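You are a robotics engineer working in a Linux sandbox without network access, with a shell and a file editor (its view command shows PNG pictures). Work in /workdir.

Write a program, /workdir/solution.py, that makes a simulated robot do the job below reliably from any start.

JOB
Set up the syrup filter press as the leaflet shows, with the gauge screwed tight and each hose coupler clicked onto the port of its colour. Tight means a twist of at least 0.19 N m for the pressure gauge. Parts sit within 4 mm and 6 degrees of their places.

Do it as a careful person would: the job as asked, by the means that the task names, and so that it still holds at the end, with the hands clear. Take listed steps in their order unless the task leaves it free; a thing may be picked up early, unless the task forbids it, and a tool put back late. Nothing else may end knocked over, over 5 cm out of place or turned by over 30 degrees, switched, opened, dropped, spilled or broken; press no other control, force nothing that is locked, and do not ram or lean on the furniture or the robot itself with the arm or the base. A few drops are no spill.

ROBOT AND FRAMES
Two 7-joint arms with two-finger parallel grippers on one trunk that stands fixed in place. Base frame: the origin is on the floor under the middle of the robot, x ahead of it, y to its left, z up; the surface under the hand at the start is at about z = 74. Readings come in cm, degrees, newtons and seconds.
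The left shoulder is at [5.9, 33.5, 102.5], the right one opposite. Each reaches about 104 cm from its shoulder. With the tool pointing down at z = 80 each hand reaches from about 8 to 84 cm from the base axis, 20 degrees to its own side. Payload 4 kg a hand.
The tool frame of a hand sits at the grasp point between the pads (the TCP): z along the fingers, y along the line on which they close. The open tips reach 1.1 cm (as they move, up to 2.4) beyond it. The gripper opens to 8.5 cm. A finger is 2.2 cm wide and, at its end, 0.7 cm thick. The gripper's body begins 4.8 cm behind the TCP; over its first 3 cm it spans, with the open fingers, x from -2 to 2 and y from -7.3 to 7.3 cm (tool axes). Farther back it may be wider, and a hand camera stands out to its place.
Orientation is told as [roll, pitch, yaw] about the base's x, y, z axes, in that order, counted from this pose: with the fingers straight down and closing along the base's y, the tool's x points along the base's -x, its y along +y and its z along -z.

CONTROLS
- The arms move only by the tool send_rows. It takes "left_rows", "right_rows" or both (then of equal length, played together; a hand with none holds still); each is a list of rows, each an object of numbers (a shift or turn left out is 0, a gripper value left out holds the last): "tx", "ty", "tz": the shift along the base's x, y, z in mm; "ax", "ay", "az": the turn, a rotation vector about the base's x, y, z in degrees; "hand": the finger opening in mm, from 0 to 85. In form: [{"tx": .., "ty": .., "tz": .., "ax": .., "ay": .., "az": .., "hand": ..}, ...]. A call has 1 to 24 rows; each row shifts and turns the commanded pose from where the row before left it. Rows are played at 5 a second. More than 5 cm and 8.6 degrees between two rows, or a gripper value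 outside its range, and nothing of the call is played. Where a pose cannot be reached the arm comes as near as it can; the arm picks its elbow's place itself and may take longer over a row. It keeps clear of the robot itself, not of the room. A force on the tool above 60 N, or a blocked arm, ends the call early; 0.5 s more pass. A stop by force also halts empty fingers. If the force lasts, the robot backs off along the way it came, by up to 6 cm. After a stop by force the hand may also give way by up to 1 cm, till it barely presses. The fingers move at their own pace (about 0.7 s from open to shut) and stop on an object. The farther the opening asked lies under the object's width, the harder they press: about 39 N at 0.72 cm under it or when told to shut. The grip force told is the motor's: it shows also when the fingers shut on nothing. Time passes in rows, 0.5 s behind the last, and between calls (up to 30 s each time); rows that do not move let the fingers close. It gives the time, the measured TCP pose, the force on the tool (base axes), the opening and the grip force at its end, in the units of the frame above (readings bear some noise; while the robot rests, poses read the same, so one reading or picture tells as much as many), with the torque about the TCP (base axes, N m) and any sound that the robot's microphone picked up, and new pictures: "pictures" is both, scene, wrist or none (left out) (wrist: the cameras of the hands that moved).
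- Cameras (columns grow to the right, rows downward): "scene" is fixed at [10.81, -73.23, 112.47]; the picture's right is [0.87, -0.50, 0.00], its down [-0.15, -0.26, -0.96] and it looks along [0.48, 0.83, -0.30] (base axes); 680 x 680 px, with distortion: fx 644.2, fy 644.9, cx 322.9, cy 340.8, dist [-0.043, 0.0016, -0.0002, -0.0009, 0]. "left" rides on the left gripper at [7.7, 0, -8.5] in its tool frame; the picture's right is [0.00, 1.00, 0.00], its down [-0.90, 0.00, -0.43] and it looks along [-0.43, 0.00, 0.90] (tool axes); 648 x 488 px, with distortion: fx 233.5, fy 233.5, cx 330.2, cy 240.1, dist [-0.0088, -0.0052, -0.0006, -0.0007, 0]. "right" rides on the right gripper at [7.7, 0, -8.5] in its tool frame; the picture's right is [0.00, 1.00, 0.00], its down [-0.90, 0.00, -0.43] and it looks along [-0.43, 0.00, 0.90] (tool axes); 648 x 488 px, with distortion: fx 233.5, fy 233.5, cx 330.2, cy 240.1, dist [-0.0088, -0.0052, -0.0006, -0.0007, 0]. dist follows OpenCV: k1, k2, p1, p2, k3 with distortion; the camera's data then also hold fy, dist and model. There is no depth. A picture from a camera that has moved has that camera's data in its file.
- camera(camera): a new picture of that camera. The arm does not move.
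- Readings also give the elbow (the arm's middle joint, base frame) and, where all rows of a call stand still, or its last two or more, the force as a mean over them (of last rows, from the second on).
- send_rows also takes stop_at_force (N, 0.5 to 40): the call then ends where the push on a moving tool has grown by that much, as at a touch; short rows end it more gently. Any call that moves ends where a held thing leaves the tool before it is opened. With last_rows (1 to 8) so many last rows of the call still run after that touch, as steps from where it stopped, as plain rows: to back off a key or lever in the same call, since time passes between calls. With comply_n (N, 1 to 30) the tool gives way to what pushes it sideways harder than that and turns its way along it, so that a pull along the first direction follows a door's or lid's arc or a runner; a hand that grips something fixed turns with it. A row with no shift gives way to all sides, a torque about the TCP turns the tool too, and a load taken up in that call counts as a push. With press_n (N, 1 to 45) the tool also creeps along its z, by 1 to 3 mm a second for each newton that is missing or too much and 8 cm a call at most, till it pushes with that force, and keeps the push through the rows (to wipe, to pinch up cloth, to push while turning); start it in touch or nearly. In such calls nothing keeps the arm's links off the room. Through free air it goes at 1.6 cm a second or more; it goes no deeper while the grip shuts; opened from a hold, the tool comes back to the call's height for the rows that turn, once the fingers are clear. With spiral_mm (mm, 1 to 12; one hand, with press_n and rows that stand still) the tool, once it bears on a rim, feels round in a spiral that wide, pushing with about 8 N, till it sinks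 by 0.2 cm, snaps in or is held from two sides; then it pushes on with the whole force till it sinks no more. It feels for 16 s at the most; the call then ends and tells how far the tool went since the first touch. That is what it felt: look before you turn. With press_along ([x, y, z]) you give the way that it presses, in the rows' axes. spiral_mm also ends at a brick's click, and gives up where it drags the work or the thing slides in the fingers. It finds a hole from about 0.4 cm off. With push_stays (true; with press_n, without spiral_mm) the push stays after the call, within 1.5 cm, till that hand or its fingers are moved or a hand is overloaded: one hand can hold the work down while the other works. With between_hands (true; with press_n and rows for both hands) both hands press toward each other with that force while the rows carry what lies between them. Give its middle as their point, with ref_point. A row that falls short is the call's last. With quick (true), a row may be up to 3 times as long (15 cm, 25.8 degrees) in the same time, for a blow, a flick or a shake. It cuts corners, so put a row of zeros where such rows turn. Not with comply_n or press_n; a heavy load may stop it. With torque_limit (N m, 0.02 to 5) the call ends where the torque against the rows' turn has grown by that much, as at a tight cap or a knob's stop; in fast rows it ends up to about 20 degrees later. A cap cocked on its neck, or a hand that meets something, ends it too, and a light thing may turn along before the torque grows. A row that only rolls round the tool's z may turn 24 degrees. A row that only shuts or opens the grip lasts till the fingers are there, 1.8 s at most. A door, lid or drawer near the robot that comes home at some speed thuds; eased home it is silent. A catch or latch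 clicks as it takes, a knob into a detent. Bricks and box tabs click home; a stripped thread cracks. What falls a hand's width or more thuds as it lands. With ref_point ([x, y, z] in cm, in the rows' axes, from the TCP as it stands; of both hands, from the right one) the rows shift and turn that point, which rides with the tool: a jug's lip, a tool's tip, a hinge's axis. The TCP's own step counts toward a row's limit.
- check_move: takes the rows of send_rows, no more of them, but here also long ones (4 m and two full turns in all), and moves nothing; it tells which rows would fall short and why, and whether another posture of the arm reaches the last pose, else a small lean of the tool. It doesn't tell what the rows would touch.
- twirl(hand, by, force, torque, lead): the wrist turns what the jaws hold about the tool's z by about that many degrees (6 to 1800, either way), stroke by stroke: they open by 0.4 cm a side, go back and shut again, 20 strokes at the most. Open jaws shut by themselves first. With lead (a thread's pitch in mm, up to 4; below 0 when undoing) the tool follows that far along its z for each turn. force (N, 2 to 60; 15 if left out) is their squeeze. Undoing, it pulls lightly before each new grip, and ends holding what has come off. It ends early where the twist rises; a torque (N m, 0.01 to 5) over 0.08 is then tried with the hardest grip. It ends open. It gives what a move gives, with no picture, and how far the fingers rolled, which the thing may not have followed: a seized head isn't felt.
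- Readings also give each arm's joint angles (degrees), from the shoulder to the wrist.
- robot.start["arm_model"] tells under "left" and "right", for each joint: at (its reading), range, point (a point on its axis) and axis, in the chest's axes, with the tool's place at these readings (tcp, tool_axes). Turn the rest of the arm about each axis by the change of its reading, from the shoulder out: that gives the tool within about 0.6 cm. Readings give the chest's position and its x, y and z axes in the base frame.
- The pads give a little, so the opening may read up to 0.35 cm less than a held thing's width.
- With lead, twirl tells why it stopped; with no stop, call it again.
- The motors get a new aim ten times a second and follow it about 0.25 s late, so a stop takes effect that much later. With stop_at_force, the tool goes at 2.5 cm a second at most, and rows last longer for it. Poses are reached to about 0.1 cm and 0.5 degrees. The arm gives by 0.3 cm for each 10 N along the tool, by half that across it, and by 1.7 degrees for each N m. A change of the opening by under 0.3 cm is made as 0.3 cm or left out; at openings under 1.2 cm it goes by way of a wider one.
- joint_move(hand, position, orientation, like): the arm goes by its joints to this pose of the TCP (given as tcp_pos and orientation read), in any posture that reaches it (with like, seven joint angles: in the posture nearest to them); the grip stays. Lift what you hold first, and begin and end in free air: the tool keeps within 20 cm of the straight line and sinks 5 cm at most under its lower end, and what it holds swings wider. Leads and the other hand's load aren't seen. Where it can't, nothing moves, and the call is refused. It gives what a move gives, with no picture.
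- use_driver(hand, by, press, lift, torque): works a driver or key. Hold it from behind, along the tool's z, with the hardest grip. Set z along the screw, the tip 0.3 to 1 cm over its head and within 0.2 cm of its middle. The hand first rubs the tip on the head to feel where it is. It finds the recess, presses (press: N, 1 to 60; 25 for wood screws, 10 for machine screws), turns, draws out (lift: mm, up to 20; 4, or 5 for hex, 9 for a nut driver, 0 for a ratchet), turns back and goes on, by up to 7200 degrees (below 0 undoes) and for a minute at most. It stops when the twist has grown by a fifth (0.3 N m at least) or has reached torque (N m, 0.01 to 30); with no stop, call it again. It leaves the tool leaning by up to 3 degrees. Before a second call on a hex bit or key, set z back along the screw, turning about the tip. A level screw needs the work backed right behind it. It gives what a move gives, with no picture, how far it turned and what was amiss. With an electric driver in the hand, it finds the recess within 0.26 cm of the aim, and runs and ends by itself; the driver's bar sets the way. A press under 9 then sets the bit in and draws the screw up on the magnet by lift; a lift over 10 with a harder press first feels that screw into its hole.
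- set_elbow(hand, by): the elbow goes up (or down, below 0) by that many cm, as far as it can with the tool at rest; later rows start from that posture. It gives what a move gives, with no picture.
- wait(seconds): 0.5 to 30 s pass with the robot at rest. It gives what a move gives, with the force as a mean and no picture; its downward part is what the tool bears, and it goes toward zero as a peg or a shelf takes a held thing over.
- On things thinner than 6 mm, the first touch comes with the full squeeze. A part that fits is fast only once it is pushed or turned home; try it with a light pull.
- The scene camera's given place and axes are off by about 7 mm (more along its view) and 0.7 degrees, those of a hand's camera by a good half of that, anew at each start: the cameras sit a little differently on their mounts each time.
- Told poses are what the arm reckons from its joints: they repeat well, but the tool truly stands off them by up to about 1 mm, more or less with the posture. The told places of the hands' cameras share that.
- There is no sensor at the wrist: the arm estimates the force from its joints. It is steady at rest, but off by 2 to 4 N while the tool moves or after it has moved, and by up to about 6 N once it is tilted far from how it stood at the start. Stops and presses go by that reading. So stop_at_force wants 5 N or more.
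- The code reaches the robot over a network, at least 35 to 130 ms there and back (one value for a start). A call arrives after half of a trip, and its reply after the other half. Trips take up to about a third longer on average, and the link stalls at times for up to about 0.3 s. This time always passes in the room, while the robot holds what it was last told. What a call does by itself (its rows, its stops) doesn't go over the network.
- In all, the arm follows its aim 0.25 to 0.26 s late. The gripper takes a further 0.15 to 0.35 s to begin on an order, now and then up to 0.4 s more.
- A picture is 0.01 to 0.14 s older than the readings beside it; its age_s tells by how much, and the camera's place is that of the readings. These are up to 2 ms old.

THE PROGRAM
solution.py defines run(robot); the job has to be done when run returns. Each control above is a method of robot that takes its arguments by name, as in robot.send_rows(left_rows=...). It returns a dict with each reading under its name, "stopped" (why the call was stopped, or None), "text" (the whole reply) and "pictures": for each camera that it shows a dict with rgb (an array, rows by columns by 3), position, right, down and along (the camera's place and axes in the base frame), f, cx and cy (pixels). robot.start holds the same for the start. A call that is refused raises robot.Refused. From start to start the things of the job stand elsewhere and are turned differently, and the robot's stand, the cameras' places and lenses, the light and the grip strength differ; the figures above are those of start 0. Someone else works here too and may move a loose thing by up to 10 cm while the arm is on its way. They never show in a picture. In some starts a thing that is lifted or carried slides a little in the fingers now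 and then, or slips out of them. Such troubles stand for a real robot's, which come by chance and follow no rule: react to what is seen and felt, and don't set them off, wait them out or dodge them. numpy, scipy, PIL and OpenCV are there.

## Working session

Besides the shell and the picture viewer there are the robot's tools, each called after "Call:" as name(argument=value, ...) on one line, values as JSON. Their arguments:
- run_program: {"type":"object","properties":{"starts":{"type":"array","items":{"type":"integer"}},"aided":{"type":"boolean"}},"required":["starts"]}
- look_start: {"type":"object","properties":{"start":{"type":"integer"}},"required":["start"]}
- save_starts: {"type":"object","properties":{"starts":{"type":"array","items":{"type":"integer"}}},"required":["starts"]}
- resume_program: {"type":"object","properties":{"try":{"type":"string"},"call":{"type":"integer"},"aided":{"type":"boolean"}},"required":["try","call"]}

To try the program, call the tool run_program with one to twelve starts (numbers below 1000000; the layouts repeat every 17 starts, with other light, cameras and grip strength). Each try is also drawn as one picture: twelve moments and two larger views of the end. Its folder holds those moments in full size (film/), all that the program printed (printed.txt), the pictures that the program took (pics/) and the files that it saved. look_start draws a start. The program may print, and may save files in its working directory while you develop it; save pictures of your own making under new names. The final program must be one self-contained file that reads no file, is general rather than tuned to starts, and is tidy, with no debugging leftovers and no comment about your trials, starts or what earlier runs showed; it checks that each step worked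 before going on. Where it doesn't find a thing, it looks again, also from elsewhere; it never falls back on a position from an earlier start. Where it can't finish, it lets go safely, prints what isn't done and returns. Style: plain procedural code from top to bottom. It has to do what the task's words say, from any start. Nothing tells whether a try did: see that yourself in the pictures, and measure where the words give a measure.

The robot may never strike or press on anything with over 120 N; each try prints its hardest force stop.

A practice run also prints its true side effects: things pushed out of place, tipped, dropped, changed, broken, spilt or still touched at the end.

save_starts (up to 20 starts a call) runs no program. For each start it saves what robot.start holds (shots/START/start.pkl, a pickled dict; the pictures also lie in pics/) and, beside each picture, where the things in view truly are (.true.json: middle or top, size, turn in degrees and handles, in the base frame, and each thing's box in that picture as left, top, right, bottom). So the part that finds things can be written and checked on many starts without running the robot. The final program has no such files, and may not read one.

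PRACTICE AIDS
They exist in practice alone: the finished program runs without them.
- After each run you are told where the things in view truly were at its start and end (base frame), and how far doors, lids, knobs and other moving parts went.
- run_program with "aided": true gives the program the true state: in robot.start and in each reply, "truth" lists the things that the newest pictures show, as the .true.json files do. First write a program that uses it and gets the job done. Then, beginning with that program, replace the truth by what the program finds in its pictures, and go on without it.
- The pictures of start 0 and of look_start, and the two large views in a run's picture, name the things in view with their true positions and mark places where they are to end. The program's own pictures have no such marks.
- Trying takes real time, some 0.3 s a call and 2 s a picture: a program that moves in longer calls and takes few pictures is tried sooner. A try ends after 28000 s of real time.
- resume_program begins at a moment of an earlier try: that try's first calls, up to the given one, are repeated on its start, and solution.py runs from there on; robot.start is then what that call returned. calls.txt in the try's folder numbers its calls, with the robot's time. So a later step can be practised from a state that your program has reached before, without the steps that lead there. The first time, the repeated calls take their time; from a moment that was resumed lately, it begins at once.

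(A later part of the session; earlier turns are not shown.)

```bash
cd /workdir && wc -l src/*.py devtail.py && cat src/a_base.py
```

```text
  278 src/a_base.py
  347 src/b_vision.py
  269 src/c_arm.py
  235 src/d_plan.py
  135 src/e_steps.py
  413 src/f_steps.py
   17 src/y_dev.py
   31 devtail.py
 1725 total
"""Sets up the syrup filter press: plates, wedge, hose couplers, pressure gauge.

Things are found by fitting their outlines to the pictures of the hand cameras.
Grips and ways are chosen by testing reach and clearance against those shapes.
Lengths are in cm, angles in degrees; a pose is a 4 x 4 matrix in the base frame.
"""
from functools import lru_cache
from heapq import heapify, heappop, heappush
from itertools import islice, product
from types import SimpleNamespace as Record

import cv2
import numpy as np
from numpy.linalg import inv, norm
from scipy.spatial.transform import Rotation

S = Record()  # all that is known during one run; filled in by begin()

HANDS = ("left", "right")
SIDE = {"left": 1, "right": -1}
OTHER = {"left": "right", "right": "left"}
UP = np.array([0.0, 0.0, 1.0])
FINGERS_DOWN = np.diag([-1.0, 1.0, -1.0, 1.0])
TABLE_HEIGHT = 74.0


# ---------------------------------------------------------------- poses

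def frame(at=(0, 0, 0), yaw=0.0, pitch=0.0, roll=0.0):
    pose = np.eye(4)
    pose[:3, :3] = Rotation.from_euler("xyz", [roll, pitch, yaw], degrees=True).as_matrix()
    pose[:3, 3] = at
    return pose


def apply(pose, points):
    return np.asarray(points, float) @ pose[:3, :3].T + pose[:3, 3]


def shifted(pose, by):
    pose = pose.copy()
    pose[..., :3, 3] += by
    return pose


def turned(pose, vector, pivot):
    turn = np.eye(4)
    turn[:3, :3] = Rotation.from_rotvec(vector, degrees=True).as_matrix()
    turn[:3, 3] = pivot - turn[:3, :3] @ pivot
    return turn @ pose


def backed(tool, by):
    return shifted(tool, -by * tool[..., :3, 2])


def difference(start, end):
    """The shift and the rotation vector that lead from one pose to another."""
    turn = Rotation.from_matrix(end[:3, :3] @ start[:3, :3].T).as_rotvec(degrees=True)
    return end[:3, 3] - start[:3, 3], turn


def heading(vector):
    return np.degrees(np.arctan2(vector[1], vector[0]))


def lean(pose):
    return np.degrees(np.arccos(np.clip(pose[2, 2], -1, 1)))


def wrap(angle):
    return (angle + 180) % 360 - 180


def unit(vectors):
    return vectors / (norm(vectors, axis=-1, keepdims=True) + 1e-9)


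def span(reach, step):
    count = int(round(reach / step))
    return np.arange(-count, count + 1) * step


# ---------------------------------------------------------------- shapes
# The stand's x runs from its head block to its tail wall; a plate's x goes through
# its thickness. Each origin lies in the middle of the underside, with z up.

STACK = ("frame", "waffle", "frame", "waffle", "frame", "waffle", "frame", "end plate", "wedge")
THICK = {"frame": 2.0, "waffle": 1.2, "end plate": 1.6, "wedge": 2.4}
TALL = {"frame": 11.6, "waffle": 13.0, "end plate": 13.0, "wedge": 14.4}
COLOUR = {"frame": "blue", "waffle": "white", "end plate": "dark", "wedge": "yellow",
          "red coupler": "red", "green coupler": "green", "gauge": "white"}
COUPLERS = ("red coupler", "green coupler")
FITTINGS = (*COUPLERS, "gauge")
RACKS = {"frame rack": ("end plate", "frame", "frame", "frame", "frame"),
         "waffle rack": ("waffle", "waffle", "waffle", "wedge")}
TAB_WIDTH, EAR_LOW, EAR_TOP, SLOT_FLOOR = 3.0, 8.1, 9.4, 0.8
HEAD_FACE, TAIL_FACE, RAIL_TOP = -5.73, 10.25, 10.1
PLATE_SEAT = RAIL_TOP - EAR_LOW
PORT_X, PORT_Y, PORT_SEAT, PORT_TOP = -10.35, 5.2, 11.4, 12.6
PIPE_SEAT, PIPE_TOP = 26.2, 27.0
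COUPLER_RADIUS, COUPLER_LENGTH, BARB_WIDTH, GAUGE_WIDTH = 1.14, 4.6, 1.15, 4.15
LEAFLET_ON_PLINTH = frame((0, 0, 8.55), pitch=29.8)
UNSEEN, SMOOTH, SHARP = range(3)  # which edges of a solid show: none, its silhouette, or all


def box(x, y, z, drawn=SHARP):
    """A solid: middle, half sizes, whether it is round, which of its edges show."""
    limits = np.array([v if np.ndim(v) else (-v, v) for v in (x, y, z)], float)
    return np.r_[limits.mean(1), abs(limits[:, 1] - limits[:, 0]) / 2, 0, drawn]


def drum(x, y, radius, z, drawn=SHARP):
    return np.array([x, y, np.mean(z), radius, radius, (z[1] - z[0]) / 2, 1, drawn])


def ring(x, y, z, radius):
    angles = np.radians(np.arange(0, 360, 45))
    return [(x + radius * np.cos(a), y + radius * np.sin(a), z) for a in angles]


def slots(rack):
    return [np.array([5.0 * i - 2.5 * (len(RACKS[rack]) - 1), 0, SLOT_FLOOR])
            for i in range(len(RACKS[rack]))]


def holder_solids(rack):
    half = 2.5 * len(RACKS[rack]) + 0.4
    cuts = [slot[0] + side * (THICK[kind] / 2 + 0.15)
            for slot, kind in zip(slots(rack), RACKS[rack]) for side in (-1, 1)]
    walls = np.reshape([-half, *cuts, half], (-1, 2))
    return [box(half, 6, (0, SLOT_FLOOR))] + [box(wall, 6, (SLOT_FLOOR, 5)) for wall in walls]


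@lru_cache(None)
def solids(kind):
    if kind in THICK:
        half = THICK[kind] / 2
        rows = [box(half, 7.2, (EAR_LOW, EAR_TOP)), box(half, TAB_WIDTH / 2, (EAR_TOP, TALL[kind]))]
        if kind == "frame":
            rows += [box(half, 5.45, z) for z in ((0.3, 1.3), (6.9, EAR_LOW))]
            rows += [box(half, (4.2 * side, 5.45 * side), (1.3, 6.9)) for side in (-1, 1)]
        elif kind == "wedge":
            rows += [box(half, 5.45, (4.5, EAR_LOW)), box(half, 5.45, (3.0, 4.5), UNSEEN)]
        else:
            rows += [box(half, 5.45, (0.3, EAR_LOW))]
        rows += [box(0.5, 5.0, (0, 3.0 if kind == "wedge" else 0.3), UNSEEN)]
    elif kind in COUPLERS:
        rows = [drum(0, 0, 1.14, (0, 2.38), SMOOTH), drum(0, 0, 0.8, (2.38, 2.78), SMOOTH),
                drum(0, 0, 0.55, (2.78, 4.6))]
    elif kind == "gauge":
        rows = [drum(0, 0, 0.9, (0, 1.2), UNSEEN), drum(0, 0, 2.1, (1.2, 2.9)), drum(0, 0, 1.95, (2.9, 3.07))]
    elif kind == "stand":
        rows = [box(12.85, 8, (0, 1.4)), box((-12.22, -5.83), 6.9, (1.4, 11.2)),
                box((10.3, 12.1), 6.9, (1.4, 10.8)), drum(PORT_X, 0, 0.71, (11.2, PIPE_SEAT)),
                drum(PORT_X, 0, 0.45, (PIPE_SEAT, PIPE_TOP))]
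        for side in (-1, 1):
            rows += [box((-5.83, 10.3), (5.66 * side, 6.52 * side), (8.9, RAIL_TOP)),
                     drum(PORT_X, PORT_Y * side, 1.49, (11.2, PORT_SEAT)),
                     drum(PORT_X, PORT_Y * side, 0.52, (PORT_SEAT, PORT_TOP))]
    elif kind in RACKS:
        rows = holder_solids(kind)
        for slot, plate in zip(slots(kind), RACKS[kind]):
            rows += list(solids(plate) + np.r_[slot, np.zeros(5)])
    elif kind == "leaflet":
        rows = [box((0, 0.1), 21, (0, 30.0))]
    elif kind == "plinth":
        rows = [box((-0.7, 19.7), 24.9, (0, 8.0)), box((8, 19), 21, (8.0, 20), UNSEEN)]
    else:
        rows = holder_solids(kind.replace("holder", "rack"))
    return np.array(rows)


@lru_cache(None)
def marks(kind):
    """Points on a thing's surface, by the colour they should show."""
    if kind in THICK:
        half = THICK[kind] / 2
        points = [(0, y, EAR_TOP) for y in (-6.5, -4.5, -2.5, 2.5, 4.5, 6.5)] + [(0, 0, TALL[kind])]
        points += [(x, y, z) for x in (-half, half)
                   for y, z in ((0, 10.5), (-6, 8.8), (6, 8.8), (-4.9, 6), (4.9, 6))]
        found = {COLOUR[kind]: points}
    elif kind in COUPLERS:
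        found = {COLOUR[kind]: [p for z in (0.4, 1.2, 2.0) for p in ring(0, 0, z, 1.14)]}
    elif kind == "gauge":
        found = {"white": ring(0, 0, 3.07, 0.6) + ring(0, 0, 3.07, 1.4)}
    elif kind == "stand":
        found = {"red": ring(PORT_X, -PORT_Y, PORT_SEAT, 1.0),
                 "green": ring(PORT_X, PORT_Y, PORT_SEAT, 1.0)}
    elif kind == "leaflet":
        found = {"white": [(0, y, z) for y in (-20, -10, 0, 10, 20) for z in (1, 8, 15, 22, 29)]}
    else:
        found = {}
        for slot, plate in zip(slots(kind), RACKS[kind]) if kind in RACKS else ():
            found.setdefault(COLOUR[plate], []).extend(marks(plate)[COLOUR[plate]][:7] + slot)
    return {colour: np.array(points, float) for colour, points in found.items()}


def tip_reach(opening):
    """How far the finger tips stand beyond the TCP."""
    return np.sqrt(5.7 ** 2 - (opening / 2 - 0.6) ** 2) - 3.3


def finger_solids(opening):
    gap, tip = opening / 2, tip_reach(opening)
    halves = [(1.1, (gap, gap + 0.72), (tip - 3.75, tip)), (0.8, (gap + 0.72, gap + 1.45), (tip - 4.4, tip - 0.6))]
    return np.array([box(x, side * np.array(y), z) for x, y, z in halves for side in (-1, 1)])


def link_solids(opening):
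    """The bars that carry the fingers, each as a chain of small blocks."""
    gap, tip = opening / 2, tip_reach(opening)
    swing = np.arcsin((0.6 - gap) / 5.7) + 0.58
    knuckle = (3.06 + 3.17 * np.cos(swing), 3.17 * np.sin(swing) - 8.35)
    inner, outer = (gap + 0.75, tip - 4.45), (gap + 2.55, tip - 5.1)
    bars = [(1.85, inner, (1.32, -7.75), 7), (1.35, outer, knuckle, 7), (1.35, knuckle, (3.06, -8.35), 4),
            (0.8, inner, outer, 3)]
    return np.array([box(x, (side * y - 0.55, side * y + 0.55), (z - 0.55, z + 0.55))
                     for x, one, two, count in bars for y, z in np.linspace(one, two, count) for side in (-1, 1)])


def palm_solids():
    """The gripper's body with the camera and its bracket."""
    return np.array([box(2.0, 3.7, (-10, -7.6)), box(2.0, 2.0, (-7.6, -5.0)), drum(0, 0, 3.8, (-22, -10)),
                     box((-5.4, -3), 1.75, (-12, -8.2)), box((3.5, 7.5), 4.7, (-16.4, -14)),
                     box((3.7, 7), 0.6, (-12.5, -10)), box((6.5, 9.8), 1.3, (-11.4, -8.2))])


def thing(kind, pose):
    return Record(kind=kind, pose=pose, solids=solids(kind))


def gather(things):
    """All solids of some things, each with its own axes and middle in the base frame."""
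    rows = np.vstack([t.solids for t in things])
    return Record(axes=np.array([t.pose[:3, :3] for t in things for _ in t.solids]),
                  middle=np.vstack([apply(t.pose, t.solids[:, :3]) for t in things]),
                  half=rows[:, 3:6], round=rows[:, 6] > 0)


def distance(world, points, within=8.0):
    """From each point to the nearest solid (below zero inside), told up to a limit."""
    nearest = np.full(len(points), float(within))
    extent = np.einsum("mij,mj->mi", abs(world.axes), world.half) + within
    close = ((world.middle + extent > points.min(0)) & (world.middle - extent < points.max(0))).all(1)
    for axes, middle, half, is_round in zip(world.axes[close], world.middle[close], world.half[close],
                                            world.round[close]):
        offset = points - middle
        near = np.flatnonzero(np.einsum("ij,ij->i", offset, offset) < (norm(half) + within) ** 2)
        if len(near):
            local = axes.T @ offset[near].T
            if is_round:
                out = np.array([np.hypot(local[0], local[1]) - half[0], abs(local[2]) - half[2]])
            else:
                out = abs(local) - half[:, None]
            gap = np.sqrt((np.maximum(out, 0) ** 2).sum(0)) + np.minimum(out.max(0), 0)
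            nearest[near] = np.minimum(nearest[near], gap)
    return nearest


def hidden(world, eye, points):
    """Which points cannot be seen from the eye."""
    scale = world.axes / np.maximum(world.half - 0.03, 0.01)[:, None, :]
    start = np.einsum("mi,mij->jm", eye - world.middle, scale)[..., None]
    ray = scale.transpose(2, 0, 1) @ (points - eye).T + 1e-9
    one, two = (-1 - start) / ray, (1 - start) / ray
    enter, leave = np.minimum(one, two), np.maximum(one, two)
    if world.round.any():
        s, r = start[:2, world.round], ray[:2, world.round]
        a, b = (r * r).sum(0), (r * s).sum(0)
        root = np.sqrt(np.maximum(b * b - a * ((s * s).sum(0) - 1), 0))
        enter[:2, world.round], leave[:2, world.round] = (-b - root) / a, (-b + root) / a
    enter, leave = enter.max(0), leave.min(0)
    return ((enter < leave) & (enter < 1) & (leave > 0)).any(0)


def others(*left_out):
    return [t for t in S.things if not any(t is one for one in left_out)]
```

```bash
cd /workdir && cat src/b_vision.py src/c_arm.py
```

```text
# ---------------------------------------------------------------- seeing

def make_view(hand, reply):
    picture = reply["pictures"][hand]
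    lens = np.array([[picture["f"], 0, picture["cx"]],
                     [0, picture.get("fy", picture["f"]), picture["cy"]], [0, 0, 1]], float)
    rgb = np.asarray(picture["rgb"], np.float32)
    grid = cv2.initUndistortRectifyMap(lens, np.array(picture.get("dist", np.zeros(5)), float),
                                       None, lens, rgb.shape[1::-1], cv2.CV_32FC1)
    rgb = cv2.remap(rgb, *grid, cv2.INTER_CUBIC, borderMode=cv2.BORDER_REPLICATE)
    pose = frame(picture["position"])
    axes = np.column_stack([picture[axis] for axis in ("right", "down", "along")])
    pose[:3, :3] = Rotation.from_matrix(axes).as_matrix()
    opening = reply[hand + "_grip_width"]
    gripper = np.vstack([finger_solids(opening), link_solids(opening), palm_solids()[:2]])
    gripper[:, 3:6] += 0.15
    return Record(hand=hand, told=pose, lens=lens, maps={},
                  rgb=np.clip(cv2.GaussianBlur(rgb, (0, 0), 0.6), 0, 255),
                  gripper=Record(pose=tool_pose(hand, reply), solids=gripper))


def camera_pose(view):
    return view.told @ S.mount[view.hand]


def projection(view):
    return view.lens @ inv(camera_pose(view))[:3]


def ramp(value, low, high):
    return np.clip((value - low) / (high - low), 0, 1)


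def colour_map(view, colour, slack=0):
    """How much each pixel, or one within the slack, looks like a colour."""
    if (colour, slack) not in view.maps:
        hue, vivid, light = cv2.split(cv2.cvtColor(view.rgb / 255, cv2.COLOR_RGB2HSV))
        if colour == "white":
            match = ramp(vivid, 0.36, 0.22) * ramp(light, 0.35, 0.55)
        elif colour == "dark":
            match = ramp(vivid, 0.55, 0.4) * ramp(light, 0.9, 0.6) * ramp(abs(hue - 215), 20, 40)
        else:
            middle, width, least = {"red": (0, 15, 0.3), "green": (125, 50, 0.14),
                                    "blue": (215, 25, 0.2), "yellow": (50, 12, 0.5)}[colour]
            match = (ramp(abs(wrap(hue - middle)), width + 3, width - 3)
                     * ramp(vivid, least * 0.7, least * 1.2) * ramp(light, 0.06, 0.14))
        view.maps[colour, slack] = cv2.dilate(match, np.ones((2 * slack + 1,) * 2, np.uint8))
    return view.maps[colour, slack]


def edge_map(view, blur):
    """The edge direction at each pixel, as a complex number of twice its angle."""
    if blur not in view.maps:
        across, down = (cv2.Sobel(view.rgb, -1, *order, scale=1 / 8) for order in ((1, 0), (0, 1)))
        xx, yy, xy = (cv2.GaussianBlur(term.sum(2), (0, 0), 0.6)
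                      for term in (across * across, down * down, across * down))
        power = xx + yy
        power = np.maximum(power, 0.5 * cv2.dilate(power, np.ones((3, 3), np.uint8))) + 60
        real, imaginary = (cv2.GaussianBlur(term / power, (0, 0), blur) for term in (xx - yy, 2 * xy))
        view.maps[blur] = real + 1j * imaginary
    return view.maps[blur]


@lru_cache(None)
def box_edges(kind, step):
    """Points and directions along the edges of a shape's boxes."""
    whole, axes, edges = gather([thing(kind, np.eye(4))]), np.eye(3), [np.zeros((0, 6))]
    for middle, half, (is_round, drawn) in (np.split(row, [3, 6]) for row in solids(kind)):
        for axis, one, two in product(range(3), (-1, 1), (-1, 1)) if drawn and not is_round else ():
            first, second = one * axes[axis - 1], two * axes[axis - 2]
            along = np.linspace(-1, 1, int(2 * half[axis] / step) + 3)[1:-1, None]
            line = middle + half * (first + second + along * axes[axis])
            filled = [distance(whole, line + 0.03 * nudge) < 0
                      for nudge in (first - second, second - first, first + second)]
            line = line[~(filled[0] | filled[1]) | filled[2]]
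            edges.append(np.c_[line, np.tile(axes[axis], (len(line), 1))])
    return np.vstack(edges)


def drum_edges(solid, eye, step):
    """Points and directions along the rims of a drum, and along its flanks as an eye sees them."""
    middle, half, edges = solid[:3], solid[3:6], []
    angles = np.linspace(0, 2 * np.pi, max(12, int(8 * half[0] / step)), endpoint=False)
    out, eye = np.c_[np.cos(angles), np.sin(angles), 0 * angles], eye - middle
    for end in (-1, 1):
        shown = (solid[7] == SHARP) | ((out @ eye > half[0]) != (end * eye[2] > half[2]))
        edges.append(np.c_[middle + half * (out + end * UP), -out[:, 1], out[:, 0], 0 * angles][shown])
    along = np.linspace(-1, 1, int(3 * half[2] / step) + 3)[1:-1, None]
    for side in (-1, 1) if norm(eye[:2]) > half[0] and half[2] > 0.25 else ():
        angle = np.radians(heading(eye)) + side * np.arccos(half[0] / norm(eye[:2]))
        flank = middle + half * ([np.cos(angle), np.sin(angle), 0] + along * UP)
        edges.append(np.c_[flank, np.tile(UP, (len(flank), 1))])
    return np.vstack(edges)


def outline(item, eye, step):
    """Edge points and directions of a thing, in the base frame."""
    eye = apply(inv(item.pose), eye)
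    edges = np.vstack([box_edges(item.kind, step), *[drum_edges(row, eye, step) for row in item.solids if row[6] * row[7]]])
    return apply(item.pose, edges[:, :3]), edges[:, 3:] @ item.pose[:3, :3].T


def pixels(matrix, points):
    rays = points @ matrix[:, :3].T + matrix[:, 3]
    return rays[:, :2] / np.maximum(rays[:, 2:], 0.01)


def in_sight(view, points, world):
    at = pixels(projection(view), points)
    seen = ((at > 6) & (at < np.array(view.rgb.shape[1::-1]) - 7)).all(1)
    seen[seen] = ~hidden(world, camera_pose(view)[:3, 3], points[seen])
    return seen


def seen_edges(view, item, world, step):
    """The visible edge points of a thing, their pixels and their normals in the picture."""
    points, directions = outline(item, camera_pose(view)[:3, 3], step)
    seen = in_sight(view, points, world)
    points, matrix = points[seen], projection(view)
    at = pixels(matrix, points)
    along = unit(pixels(matrix, points + 0.01 * directions[seen]) - at)
    return points, at, along[:, ::-1] * [-1, 1]


def sample_step(item):
    return 0.25 if item.kind in FITTINGS else 0.4 if item.kind in THICK else 0.7


def look_up(image, matrix, points, shifts):
    """Values of an image under points, for each shift of them."""
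    rays = (points @ matrix[:, :3].T + matrix[:, 3]).T.astype(np.float32)
    rays = rays[:, None, :] + (matrix[:, :3] @ shifts.T).astype(np.float32)[:, :, None]
    column, row = (rays[:2] / np.maximum(rays[2], 0.1) + 0.5).astype(np.int32)
    return image[row.clip(0, image.shape[0] - 1), column.clip(0, image.shape[1] - 1)]


def agreement(found, normals):
    return (found @ (normals[:, 0] - 1j * normals[:, 1]) ** 2).real


NO_SHIFT = np.zeros((1, 3))


def edge_votes(item, views, shifts=NO_SHIFT, blur=0.5):
    """How many points of a thing's outline lie on like edges, for each shift, and how many are in sight."""
    votes, count = np.zeros(len(shifts)), 0
    for view in views:
        world = gather(others(item) + [item, view.gripper])
        points, _, normals = seen_edges(view, item, world, sample_step(item) * (2 if blur > 1 else 1))
        votes += agreement(look_up(edge_map(view, blur), projection(view), points, shifts), normals)
        count += len(points)
    return votes, count


def evidence(item, views, shifts=NO_SHIFT, blur=0.5):
    """Compares poses of one thing: each edge found counts for a pose, each one missing against it."""
    votes, count = edge_votes(item, views, shifts, blur)
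    return votes - 0.1 * count


def edge_share(item, views, shifts=NO_SHIFT, blur=0.5):
    votes, count = edge_votes(item, views, shifts, blur)
    return np.maximum(votes, 0) / (count + 8)


def colour_share(item, views, shifts=NO_SHIFT, blur=0.5):
    share = np.ones(len(shifts))
    worlds = [gather(others(item) + [item, view.gripper]) for view in views]
    for colour, spots in marks(item.kind).items():
        spots, total, count = apply(item.pose, spots), 0.25, 0.5
        for view, world in zip(views, worlds):
            seen = spots[in_sight(view, spots, world)]
            total += look_up(colour_map(view, colour, int(blur)), projection(view), seen, shifts).sum(1)
            count += len(seen)
        share *= ramp(total / count, 0, 0.7) ** (1 / len(marks(item.kind)))
    return share


def spill(item, views, shifts=NO_SHIFT):
    """The share of a coupler's near surroundings that show its colour; none where its pose is right."""
    if item.kind not in COUPLERS:
        return np.zeros(len(shifts))
    halo = apply(item.pose, skin([drum(0, 0, 1.45, (-0.3, 2.7)), drum(0, 0, 0.8, (2.7, 3.1))], 0.6))
    total, count = 0, 1
    for view in views:
        eye = camera_pose(view)[:3, 3]
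        body = gather([Record(pose=item.pose, solids=item.solids[:2] + [0, 0, 0, 0.15, 0.15, 0.15, 0, 0])])
        beside = halo[~hidden(body, eye, 2 * halo - eye)]
        total += look_up(colour_map(view, COLOUR[item.kind]), projection(view), beside, shifts).sum(1)
        count += len(beside)
    return total / count


def likeness(item, views, shifts=NO_SHIFT, blur=0.5):
    """How strongly the edges and colours in the views speak for a thing's pose, for each shift."""
    return (np.maximum(evidence(item, views, shifts, blur), 0) * colour_share(item, views, shifts, blur)
            * (1 - spill(item, views, shifts)) ** 4)


def likeness_if_free(item, views, shifts=NO_SHIFT, blur=0.5):
    """The likeness, or none where the thing would lie inside of another one."""
    core = apply(item.pose, item.solids[:, :3]) + shifts[:, None]
    room = distance(gather(others(item)), core.reshape(-1, 3), 2.0).reshape(len(shifts), -1)
    return likeness(item, views, shifts, blur) * (room > 0.4 * item.solids[:, 3:6].min(1)).all(1)


def best_pose(item, views, poses, shifts, blur, measure=likeness):
    """Puts a thing at the best of some poses and shifts."""
    best = (-np.inf, item.pose)
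    for item.pose in poses:
        score = measure(item, views, shifts, blur)
        if score.max() > best[0]:
            best = (score.max(), shifted(item.pose, shifts[score.argmax()]))
    item.pose = best[1]


def level_shifts(reach, step):
    return np.array(list(product(span(reach, step), span(reach, step), [0.0])))


def find_edges(view, at, normals, reach):
    """How far along each normal the picture has an edge, and how clear it is."""
    if reach > 4:
        jumps = level_shifts(reach, 1)[:, :2]
        edges = edge_map(view, 1.0)
        column, row = (at + jumps[:, None]).round().astype(int).transpose(2, 0, 1)
        found = edges[row.clip(0, edges.shape[0] - 1), column.clip(0, edges.shape[1] - 1)]
        jump = jumps[agreement(found, normals).argmax()]
        offset, weight = find_edges(view, at + jump, normals, 3)
        return offset + normals @ jump, weight
    steps = span(reach + 1, 0.5)
    profile = 0
    for aside in (-1, 0, 1):
        line = (at + aside * normals[:, ::-1] * [-1, 1])[:, None] + steps[:, None] * normals[:, None]
        profile = profile + cv2.remap(view.rgb, line.astype(np.float32), None, cv2.INTER_CUBIC,
                                      borderMode=cv2.BORDER_REPLICATE) / 3
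    slope = norm(profile[:, 2:] - profile[:, :-2], axis=2)
    before, middle, after = slope[:, :-2], slope[:, 1:-1], slope[:, 2:]
    merit = (middle > before) * (middle >= after) * np.sqrt(middle) * np.exp(-(steps[2:-2] / reach) ** 2)
    best = np.arange(len(at)), merit.argmax(1)
    a, b, c = before[best], middle[best], after[best]
    offset = steps[2:-2][best[1]] + np.clip(0.25 * (a - c) / (a - 2 * b + c - 1e-6), -0.5, 0.5)
    return offset, ramp(b, 5, 30) * (merit[best] > 0)


def refine(items, views, spread, reaches=(4, 3, 2, 1.5), axes=None, calibrate=()):
    """Fits poses, and the mounts of some hands' cameras, to the edges in the views.

    spread tells how far the three shifts and three turns may be off, in the given
    frame or else along the base's axes about the thing's origin.
    """
    firmness = 1 / np.r_[np.tile(np.maximum(spread, 1e-4), len(items)), [0.5] * 6 * len(calibrate)] ** 2
    moved = np.zeros(len(firmness))
    for reach in reaches:
        blocks, errors, weights = [], [], []
        for view, (index, item) in product(views, enumerate(items)):
            world = gather(others(*items) + items + [view.gripper])
            points, at, normals = seen_edges(view, item, world, sample_step(item))
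            if len(points) == 0:
                continue
            matrix = projection(view)
            depth = points @ matrix[2, :3] + matrix[2, 3]
            slope = (normals @ matrix[:2, :3] - np.outer((normals * at).sum(1), matrix[2, :3])) / depth[:, None]
            block = np.zeros((len(points), len(firmness)))
            columns = [(index, frame(item.pose[:3, 3]) if axes is None else axes, 1)]
            if view.hand in calibrate:
                columns.append((len(items) + calibrate.index(view.hand), camera_pose(view), -1))
            for column, base, sign in columns:
                twist = np.radians(np.cross(points - base[:3, 3], slope))
                block[:, 6 * column:6 * column + 6] = sign * np.c_[slope @ base[:3, :3], twist @ base[:3, :3]]
            error, weight = find_edges(view, at, normals, reach)
            blocks.append(block)
            errors.append(error)
            weights.append(weight / 3)
        if not blocks:
            return
        block, error, weight = np.vstack(blocks), np.concatenate(errors), np.concatenate(weights)
        change = np.zeros(len(firmness))
        for _ in range(6):
            trust = weight / (1 + ((error - block @ change) / (0.3 * reach)) ** 2)
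            change = np.linalg.solve(block.T @ (block * trust[:, None]) + np.diag(firmness),
                                     block.T @ (trust * error) - firmness * moved)
        moved += change
        change = change.reshape(-1, 2, 3)
        for item, (shift, turn) in zip(items, change):
            base = frame(item.pose[:3, 3]) if axes is None else axes
            item.pose = shifted(turned(item.pose, base[:3, :3] @ turn, base[:3, 3]), base[:3, :3] @ shift)
        for hand, (shift, turn) in zip(calibrate, change[len(items):]):
            S.mount[hand] = S.mount[hand] @ turned(frame(shift), turn, shift)


def colour_spots(views, colour, height, size, count):
    """Places at a height over the table where the views show a patch of a colour."""
    (x, y), (deep, wide) = (S.stand.pose[:2, 3], (32, 68)) if S.stand else ((58, 0), (42, 110))
    xs, ys = x + span(deep, 0.5), y + span(wide, 0.5)
    grid = np.stack(np.meshgrid(xs, ys, [S.table + height], indexing="ij"), -1).reshape(-1, 3)
    total, looks = np.zeros(len(grid)), np.full(len(grid), 0.5)
    for view in views:
        seen = in_sight(view, grid, gather([view.gripper]))
        match = look_up(colour_map(view, colour, 1), projection(view), grid, np.zeros((1, 3)))[0] * seen
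        taken = np.flatnonzero(match > 0.1)
        seen[taken] = in_sight(view, grid[taken], gather(S.things + [view.gripper]))
        total += match * seen
        looks += seen
    plan = (total / looks).reshape(len(xs), len(ys))
    plan = cv2.GaussianBlur(plan, (0, 0), 0.7 * size) - 0.7 * cv2.GaussianBlur(plan, (0, 0), 2 * size)
    peaks = np.flatnonzero((plan == cv2.dilate(plan, np.ones((7, 7), np.uint8))) & (plan > 0.02))
    return grid[peaks[np.argsort(-plan.ravel()[peaks])[:count]]]


def search(kind, views, seeds, resting, reach, yaws):
    """Yields a shape's best fit about each seed point; resting is its pose with the seed as origin."""
    step, blur, measure = (0.25, 1.0, likeness_if_free) if kind in FITTINGS else (0.5, 2.0, likeness)
    for seed in seeds:
        item = thing(kind, np.eye(4))
        best_pose(item, views, [frame(seed, yaw) @ resting for yaw in yaws], level_shifts(reach, step), blur, measure)
        poses = [turned(item.pose, yaw * UP, seed) for yaw in span(6, 1.5)]
        best_pose(item, views, poses, level_shifts(0.8, 0.2), 1.0, measure)
        refine([item], views, (0.5, 0.5, 0, 0, 0, 5), (3, 2))
        item.likeness = measure(item, views)[0]
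        item.score = edge_share(item, views)[0] * colour_share(item, views)[0]
        yield item


def detect(kind, views):
    """The likeliest place of a thing that rests on the table and is not yet known."""
    around = np.arange(0, 360, 6)
    if kind == "stand":
        reds, greens = (colour_spots(views, colour, PORT_SEAT, 3, 5) for colour in ("red", "green"))
        tries = [([red], frame((-PORT_X, PORT_Y, -PORT_SEAT)), 1.5, heading(green - red) - 90 + span(15, 3))
                 for red, green in product(reds, greens) if abs(norm(green - red) - 2 * PORT_Y) < 2.5]
    elif kind == "frame rack":
        tries = [(colour_spots(views, "blue", 10, 10, 2), frame((-2.5, 0, -10)), 6, around)]
    elif kind == "waffle rack":
        tries = [(colour_spots(views, "yellow", 10, 6, 3), frame((-7.5, 0, -10)), 5, around)]
    elif kind == "leaflet":
        tries = [([S.stand.pose[:3, 3] + [15, 0, 0]], LEAFLET_ON_PLINTH, 12, span(21, 3))]
    elif kind == "gauge":
        tries = [(colour_spots(views, "white", 3.07, 4, 8), frame((0, 0, -3.07)), 1.5, [0])]
    else:
        seeds = colour_spots(views, COLOUR[kind], 1.15, 2.5, 3)
        tries = [(seeds, frame((-1.3, 0, 0), pitch=90), 1.25, around[::2]),
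                 (seeds, frame((0, 0, -1.15)), 1.25, [0])]
    found = [item for one in tries for item in search(kind, views, *one)]
    return max(found, key=lambda item: item.likeness * item.score, default=None)


# ---------------------------------------------------------------- reach and clearance

UPPER_ARM, FOREARM, WRIST_TO_TCP = 42.1, 31.5, 31.0


def tool_pose(hand, reply=None):
    reply = reply or S.reply
    roll, pitch, yaw = reply[hand + "_orientation"]
    return frame(reply[hand + "_tcp_pos"], yaw, pitch, roll) @ FINGERS_DOWN


def posture(hand, tools):
    """Joint angles, elbow and wrist for tool poses, with the elbow up."""
    along = tools[..., :3, 2]
    wrist = tools[..., :3, 3] - WRIST_TO_TCP * along
    line = wrist - S.shoulder[hand]
    stretch = norm(line, axis=-1)
    out = unit(line * [1, 1, 0])
    inner = (UPPER_ARM ** 2 + stretch ** 2 - FOREARM ** 2) / (2 * UPPER_ARM * stretch)
    slope = np.arccos(line[..., 2] / stretch) - np.arccos(np.clip(inner, -1, 1))
    upper = np.sin(slope)[..., None] * out + np.cos(slope)[..., None] * UP
    elbow = S.shoulder[hand] + UPPER_ARM * upper
    fore, hinge = unit(wrist - elbow), np.cross(UP, out)
    knuckle = unit(np.cross(fore, along))

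    def angle(first, second, axis):
        return np.arctan2((np.cross(first, second) * axis).sum(-1), (first * second).sum(-1))

    joints = [-SIDE[hand] * np.arctan2(out[..., 1], out[..., 0]), slope, 0 * slope,
              angle(upper, fore, hinge), SIDE[hand] * angle(hinge, knuckle, fore),
              angle(fore, along, knuckle), SIDE[hand] * angle(knuckle, -tools[..., :3, 1], along)]
    return Record(joints=np.degrees(np.stack(joints, -1)), elbow=elbow, wrist=wrist, stretch=stretch)


def strain(hand, tools):
    """0 where the arm is at ease in a pose, 1 at the most that it is asked to do."""
    arm = posture(hand, tools)
    q = np.moveaxis(arm.joints, -1, 0)
    limits = [(arm.stretch, 66, 72.2), (arm.stretch, 36, 28), (abs(q[0]), 75, 110),
              (abs(q[4]), 90, 135), (q[5], 35, 16), (q[5], 100, 111), (abs(q[6]), 125, 155),
              (norm((arm.wrist - S.shoulder[hand])[..., :2], axis=-1), 24, 17), (arm.wrist[..., 0], 20, 10)]
    return np.maximum(np.max([(value - easy) / (most - easy) for value, easy, most in limits], 0), 0)


def skin(shape, step):
    """Points all over the surface of some solids."""
    points = []
    for solid in shape:
        lines = [np.linspace(-1, 1, int(np.ceil(2 * half / step)) + 1) for half in solid[3:6]]
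        grid = np.array(list(product(*lines)))
        grid = grid[abs(grid).max(1) == 1]
        if solid[6]:
            grid[:, :2] = unit(grid[:, :2]) * abs(grid[:, :2]).max(1, keepdims=True)
        points.append(solid[:3] + grid * solid[3:6])
    return np.vstack(points)


@lru_cache(None)
def hand_points(opening):
    """Points of the hand in the tool frame, and the room that each one needs."""
    groups = [(skin(finger_solids(opening), 1.1), 0.1), (skin(link_solids(opening), 1.9), 0.25),
              (skin(palm_solids(), 2.0), 0.7),
              (np.outer([-23, -25, -27], UP), 5.2), (np.outer([-29, -31], UP), 7.0)]
    return (np.vstack([points for points, _ in groups]),
            np.concatenate([np.full(len(points), room) for points, room in groups]))


def surroundings(*left_out, added=()):
    table = Record(pose=frame((60, 0, S.table)), solids=np.array([box(70, 150, (-20, 0))]))
    return gather([*others(*left_out), *added, table])


def room_for(world, poses, points, room=0.0):
    """The least spare room of some points that ride along, at each pose."""
    placed = points @ poses[:, :3, :3].transpose(0, 2, 1) + poses[:, None, :3, 3]
    gaps = distance(world, placed.reshape(-1, 3), np.max(room) + 3.0)
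    return (gaps.reshape(len(poses), -1) - room).min(1)


def clearance(hand, tools, opening, world):
    """The spare room of the hand and forearm at each tool pose."""
    tools = np.asarray(tools)
    points, room = hand_points(round(opening, 1))
    spare = [room_for(world, tools, points[part], room[part]) for part in (room < 1, room >= 1)]
    arm = posture(hand, tools)
    forearm = np.linspace(arm.wrist, arm.elbow, 8)
    spare.append(distance(world, forearm.reshape(-1, 3), 11.0).reshape(8, -1).min(0) - 8)
    return np.min(spare, 0)


def gap_to_other_arm(hand, tools):
    arm, other = posture(hand, tools), tool_pose(OTHER[hand])
    joints = [other[:3, 3], backed(other, WRIST_TO_TCP)[:3, 3], np.array(S.reply[OTHER[hand] + "_elbow"]),
              S.shoulder[OTHER[hand]]]
    theirs = np.vstack([np.linspace(a, b, 8) for a, b in zip(joints, joints[1:])])
    mine = np.concatenate([np.linspace(tools[:, :3, 3], arm.wrist, 6), np.linspace(arm.wrist, arm.elbow, 5)])
    return norm(mine[:, :, None] - theirs, axis=-1).min((0, 2))


# ---------------------------------------------------------------- ways through free air

def to_numbers(pose):
    """A pose as its place, the tilt of its z from the vertical, and a turn about that z."""
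    tilt = unit(np.cross(UP, pose[:3, 2])) * lean(pose)
    level = turned(pose, -tilt, pose[:3, 3])
    return np.r_[pose[:3, 3], tilt[:2], heading(level[:3, 0])]


def to_poses(numbers):
    tilt = Rotation.from_rotvec(np.c_[numbers[:, 3:5], np.zeros(len(numbers))], degrees=True)
    poses = np.tile(np.eye(4), (len(numbers), 1, 1))
    poses[:, :3, :3] = (tilt * Rotation.from_rotvec(np.outer(numbers[:, 5], UP), degrees=True)).as_matrix()
    poses[:, :3, 3] = numbers[:, :3]
    return poses


def row_counts(corners):
    legs = np.diff(corners, axis=0)
    return np.maximum(norm(legs[:, :3], axis=1) / 2.2, norm(legs[:, 3:], axis=1) / 7)


def detours(start, goal, rider):
    """The corners of ways that go up, back or upright between two tool poses, shortest first.

    The rider is a frame fixed to the tool whose tilt and turn change evenly on the way.
    """
    first, last = to_numbers(start @ rider), to_numbers(goal @ rider)
    turn, top, ways = wrap(last[5] - first[5]), max(first[2], last[2]), {}
    heights = [0, top, top + 3] + [S.table + h for h in (22, 28, 34, 40) if S.table + h > top + 4]
    for whole, height, back_one, back_two, upright in product(
            (turn, turn - np.copysign(360, turn)), heights, (0, 6, 13, 22), (0, 6, 13, 22), (0, 1)):
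        end = np.r_[last[:5], first[5] + whole]
        corners = np.array([first, first, end, end])
        corners[1:3, 2] = np.maximum(corners[1:3, 2], height)
        corners[1:3, 0] -= (back_one, back_two)
        corners[1:3, 3:5] *= 1 - upright
        ways[corners.round().tobytes()] = (row_counts(corners).sum() + 0.1 * (back_one + back_two), corners)
    return [corners for _, corners in sorted(ways.values(), key=lambda way: way[0])]


def paths(start, goal, riders):
    """Yields rows of tool poses from start to goal: plain detours first, then ones with scattered corners."""
    random = np.random.default_rng(0)
    for scatter, rider in product((0, 1, 2, 3), riders):
        for corners in detours(start, goal, rider):
            corners[1:3] += scatter * random.normal(size=(2, 6)) * (2, 4, 1.5, 10, 10, 12)
            legs = [np.linspace(a, b, int(np.ceil(count)) + 1)[1:]
                    for a, b, count in zip(corners, corners[1:], row_counts(corners))]
            yield to_poses(np.vstack([corners[:1], *legs])) @ inv(rider)


def routes(hand, start, goal, opening, load=None):
    """Yields tool paths within reach that keep the hand and its load clear of all things."""
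    world, riders = surroundings(load), [FINGERS_DOWN]
    if load is not None:
        held = inv(start) @ load.pose
        cargo = apply(held, skin(load.solids, 1.2))
        if lean(load.pose) < 25 and lean(goal @ held) < 25:
            riders.insert(0, shifted(held, -held[:3, 3]))

    def spare(tools):
        room = np.minimum(clearance(hand, tools, opening, world), gap_to_other_arm(hand, tools) - 17)
        return room if load is None else np.minimum(room, room_for(world, tools, cargo, 0.3))

    ends = np.array([start, goal])
    room_at_ends, most = spare(ends) - 0.15, max(1.1, strain(hand, ends).max() + 0.05)
    for tools in paths(start, goal, riders):
        if strain(hand, tools).max() > most:
            continue
        if abs(np.diff(posture(hand, tools).joints, axis=0)).max(initial=0) > 30:
            continue
        away = norm(tools[:, None, :3, 3] - ends[:, :3, 3], axis=2)
        needed = np.minimum((room_at_ends + 0.15 * away).min(1), 1.5)
        if all((spare(tools[part]) >= needed[part]).all() for part in (np.s_[::4], np.s_[:])):
            yield tools


# ---------------------------------------------------------------- moving

def call(name, **arguments):
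    S.reply = getattr(S.robot, name)(**arguments)
    S.sounds.update(sound for sound in ("snap", "thud") if sound in str(S.reply.get("heard")))
    return S.reply


def opening_of(hand):
    return S.reply[hand + "_grip_width"]


def force_on(hand):
    return np.array(S.reply[hand + "_ft_force"])


def rows_through(start, poses, step=4.5, turn_step=8.0):
    rows = []
    for pose in poses:
        shift, turn = difference(start, pose)
        count = int(np.ceil(max(norm(shift) / step, norm(turn) / turn_step, 1)))
        values = np.r_[shift * 10, turn] / count
        rows += [dict(zip(("tx", "ty", "tz", "ax", "ay", "az"), values.tolist())) for _ in range(count)]
        start = pose
    return rows


def move(hand, poses, step=4.5, opening=None, **options):
    """Takes the tool through some poses; tells whether it got to the last one."""
    rows = rows_through(S.aim[hand], poses, step) + [{}]
    if opening is not None:
        rows[0]["hand"] = 10.0 * opening
    for part in np.array_split(rows, int(np.ceil(len(rows) / 24))):
        if call("send_rows", **{hand + "_rows": list(part)}, **options)["stopped"]:
            break
    shift, turn = difference(poses[-1], tool_pose(hand))
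    if S.reply["stopped"] or norm(shift) > 0.6 or norm(turn) > 3:
        S.aim[hand] = tool_pose(hand)
        return norm(shift) < 0.15 and norm(turn) < 1
    S.aim[hand] = poses[-1]
    return True


def take_up_drift(hand):
    """Draws the pose that is held to be commanded toward the measured one; for use in free air."""
    shift, turn = difference(S.aim[hand], tool_pose(hand))
    S.aim[hand] = shifted(turned(S.aim[hand], 0.5 * turn, S.aim[hand][:3, 3]), 0.7 * shift)


def set_fingers(hand, opening):
    call("send_rows", **{hand + "_rows": [{"hand": 10.0 * opening}, {}, {}]})


def falls_short(hand, tools):
    waypoints = tools[np.unique(np.linspace(0, len(tools) - 1, 24).round().astype(int))]
    answer = S.robot.check_move(**{hand + "_rows": rows_through(S.aim[hand], waypoints, 400, 180)})
    return "would fall short" in answer["text"]


def travel(hand, goal, opening=None, load=None):
    """Goes to a tool pose through free air; tells whether that worked."""
    start = tool_pose(hand)
    held = None if load is None else inv(start) @ load.pose
    widest = max(opening_of(hand), opening or 0)
    for tools in islice(routes(hand, start, goal, widest, load), 4):
        if falls_short(hand, tools):
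            continue
        arrived = move(hand, tools, opening=opening)
        take_up_drift(hand)
        if load is not None:
            load.pose = tool_pose(hand) @ held
        return arrived
    return False


def swing_to(hand, goal):
    """Goes by the joints into the elbow-up posture; for use high over the table."""
    angles = Rotation.from_matrix((goal @ FINGERS_DOWN)[:3, :3]).as_euler("xyz", degrees=True)
    try:
        call("joint_move", hand=hand, position=goal[:3, 3].tolist(), orientation=angles.tolist(),
             like=posture(hand, goal).joints.tolist())
    except S.robot.Refused as e:
        print(e)  # DEV
        return False
    S.aim[hand] = tool_pose(hand)
    return True


def look(hand):
    return make_view(hand, {**S.reply, "pictures": S.robot.camera(camera=hand)["pictures"]})
```

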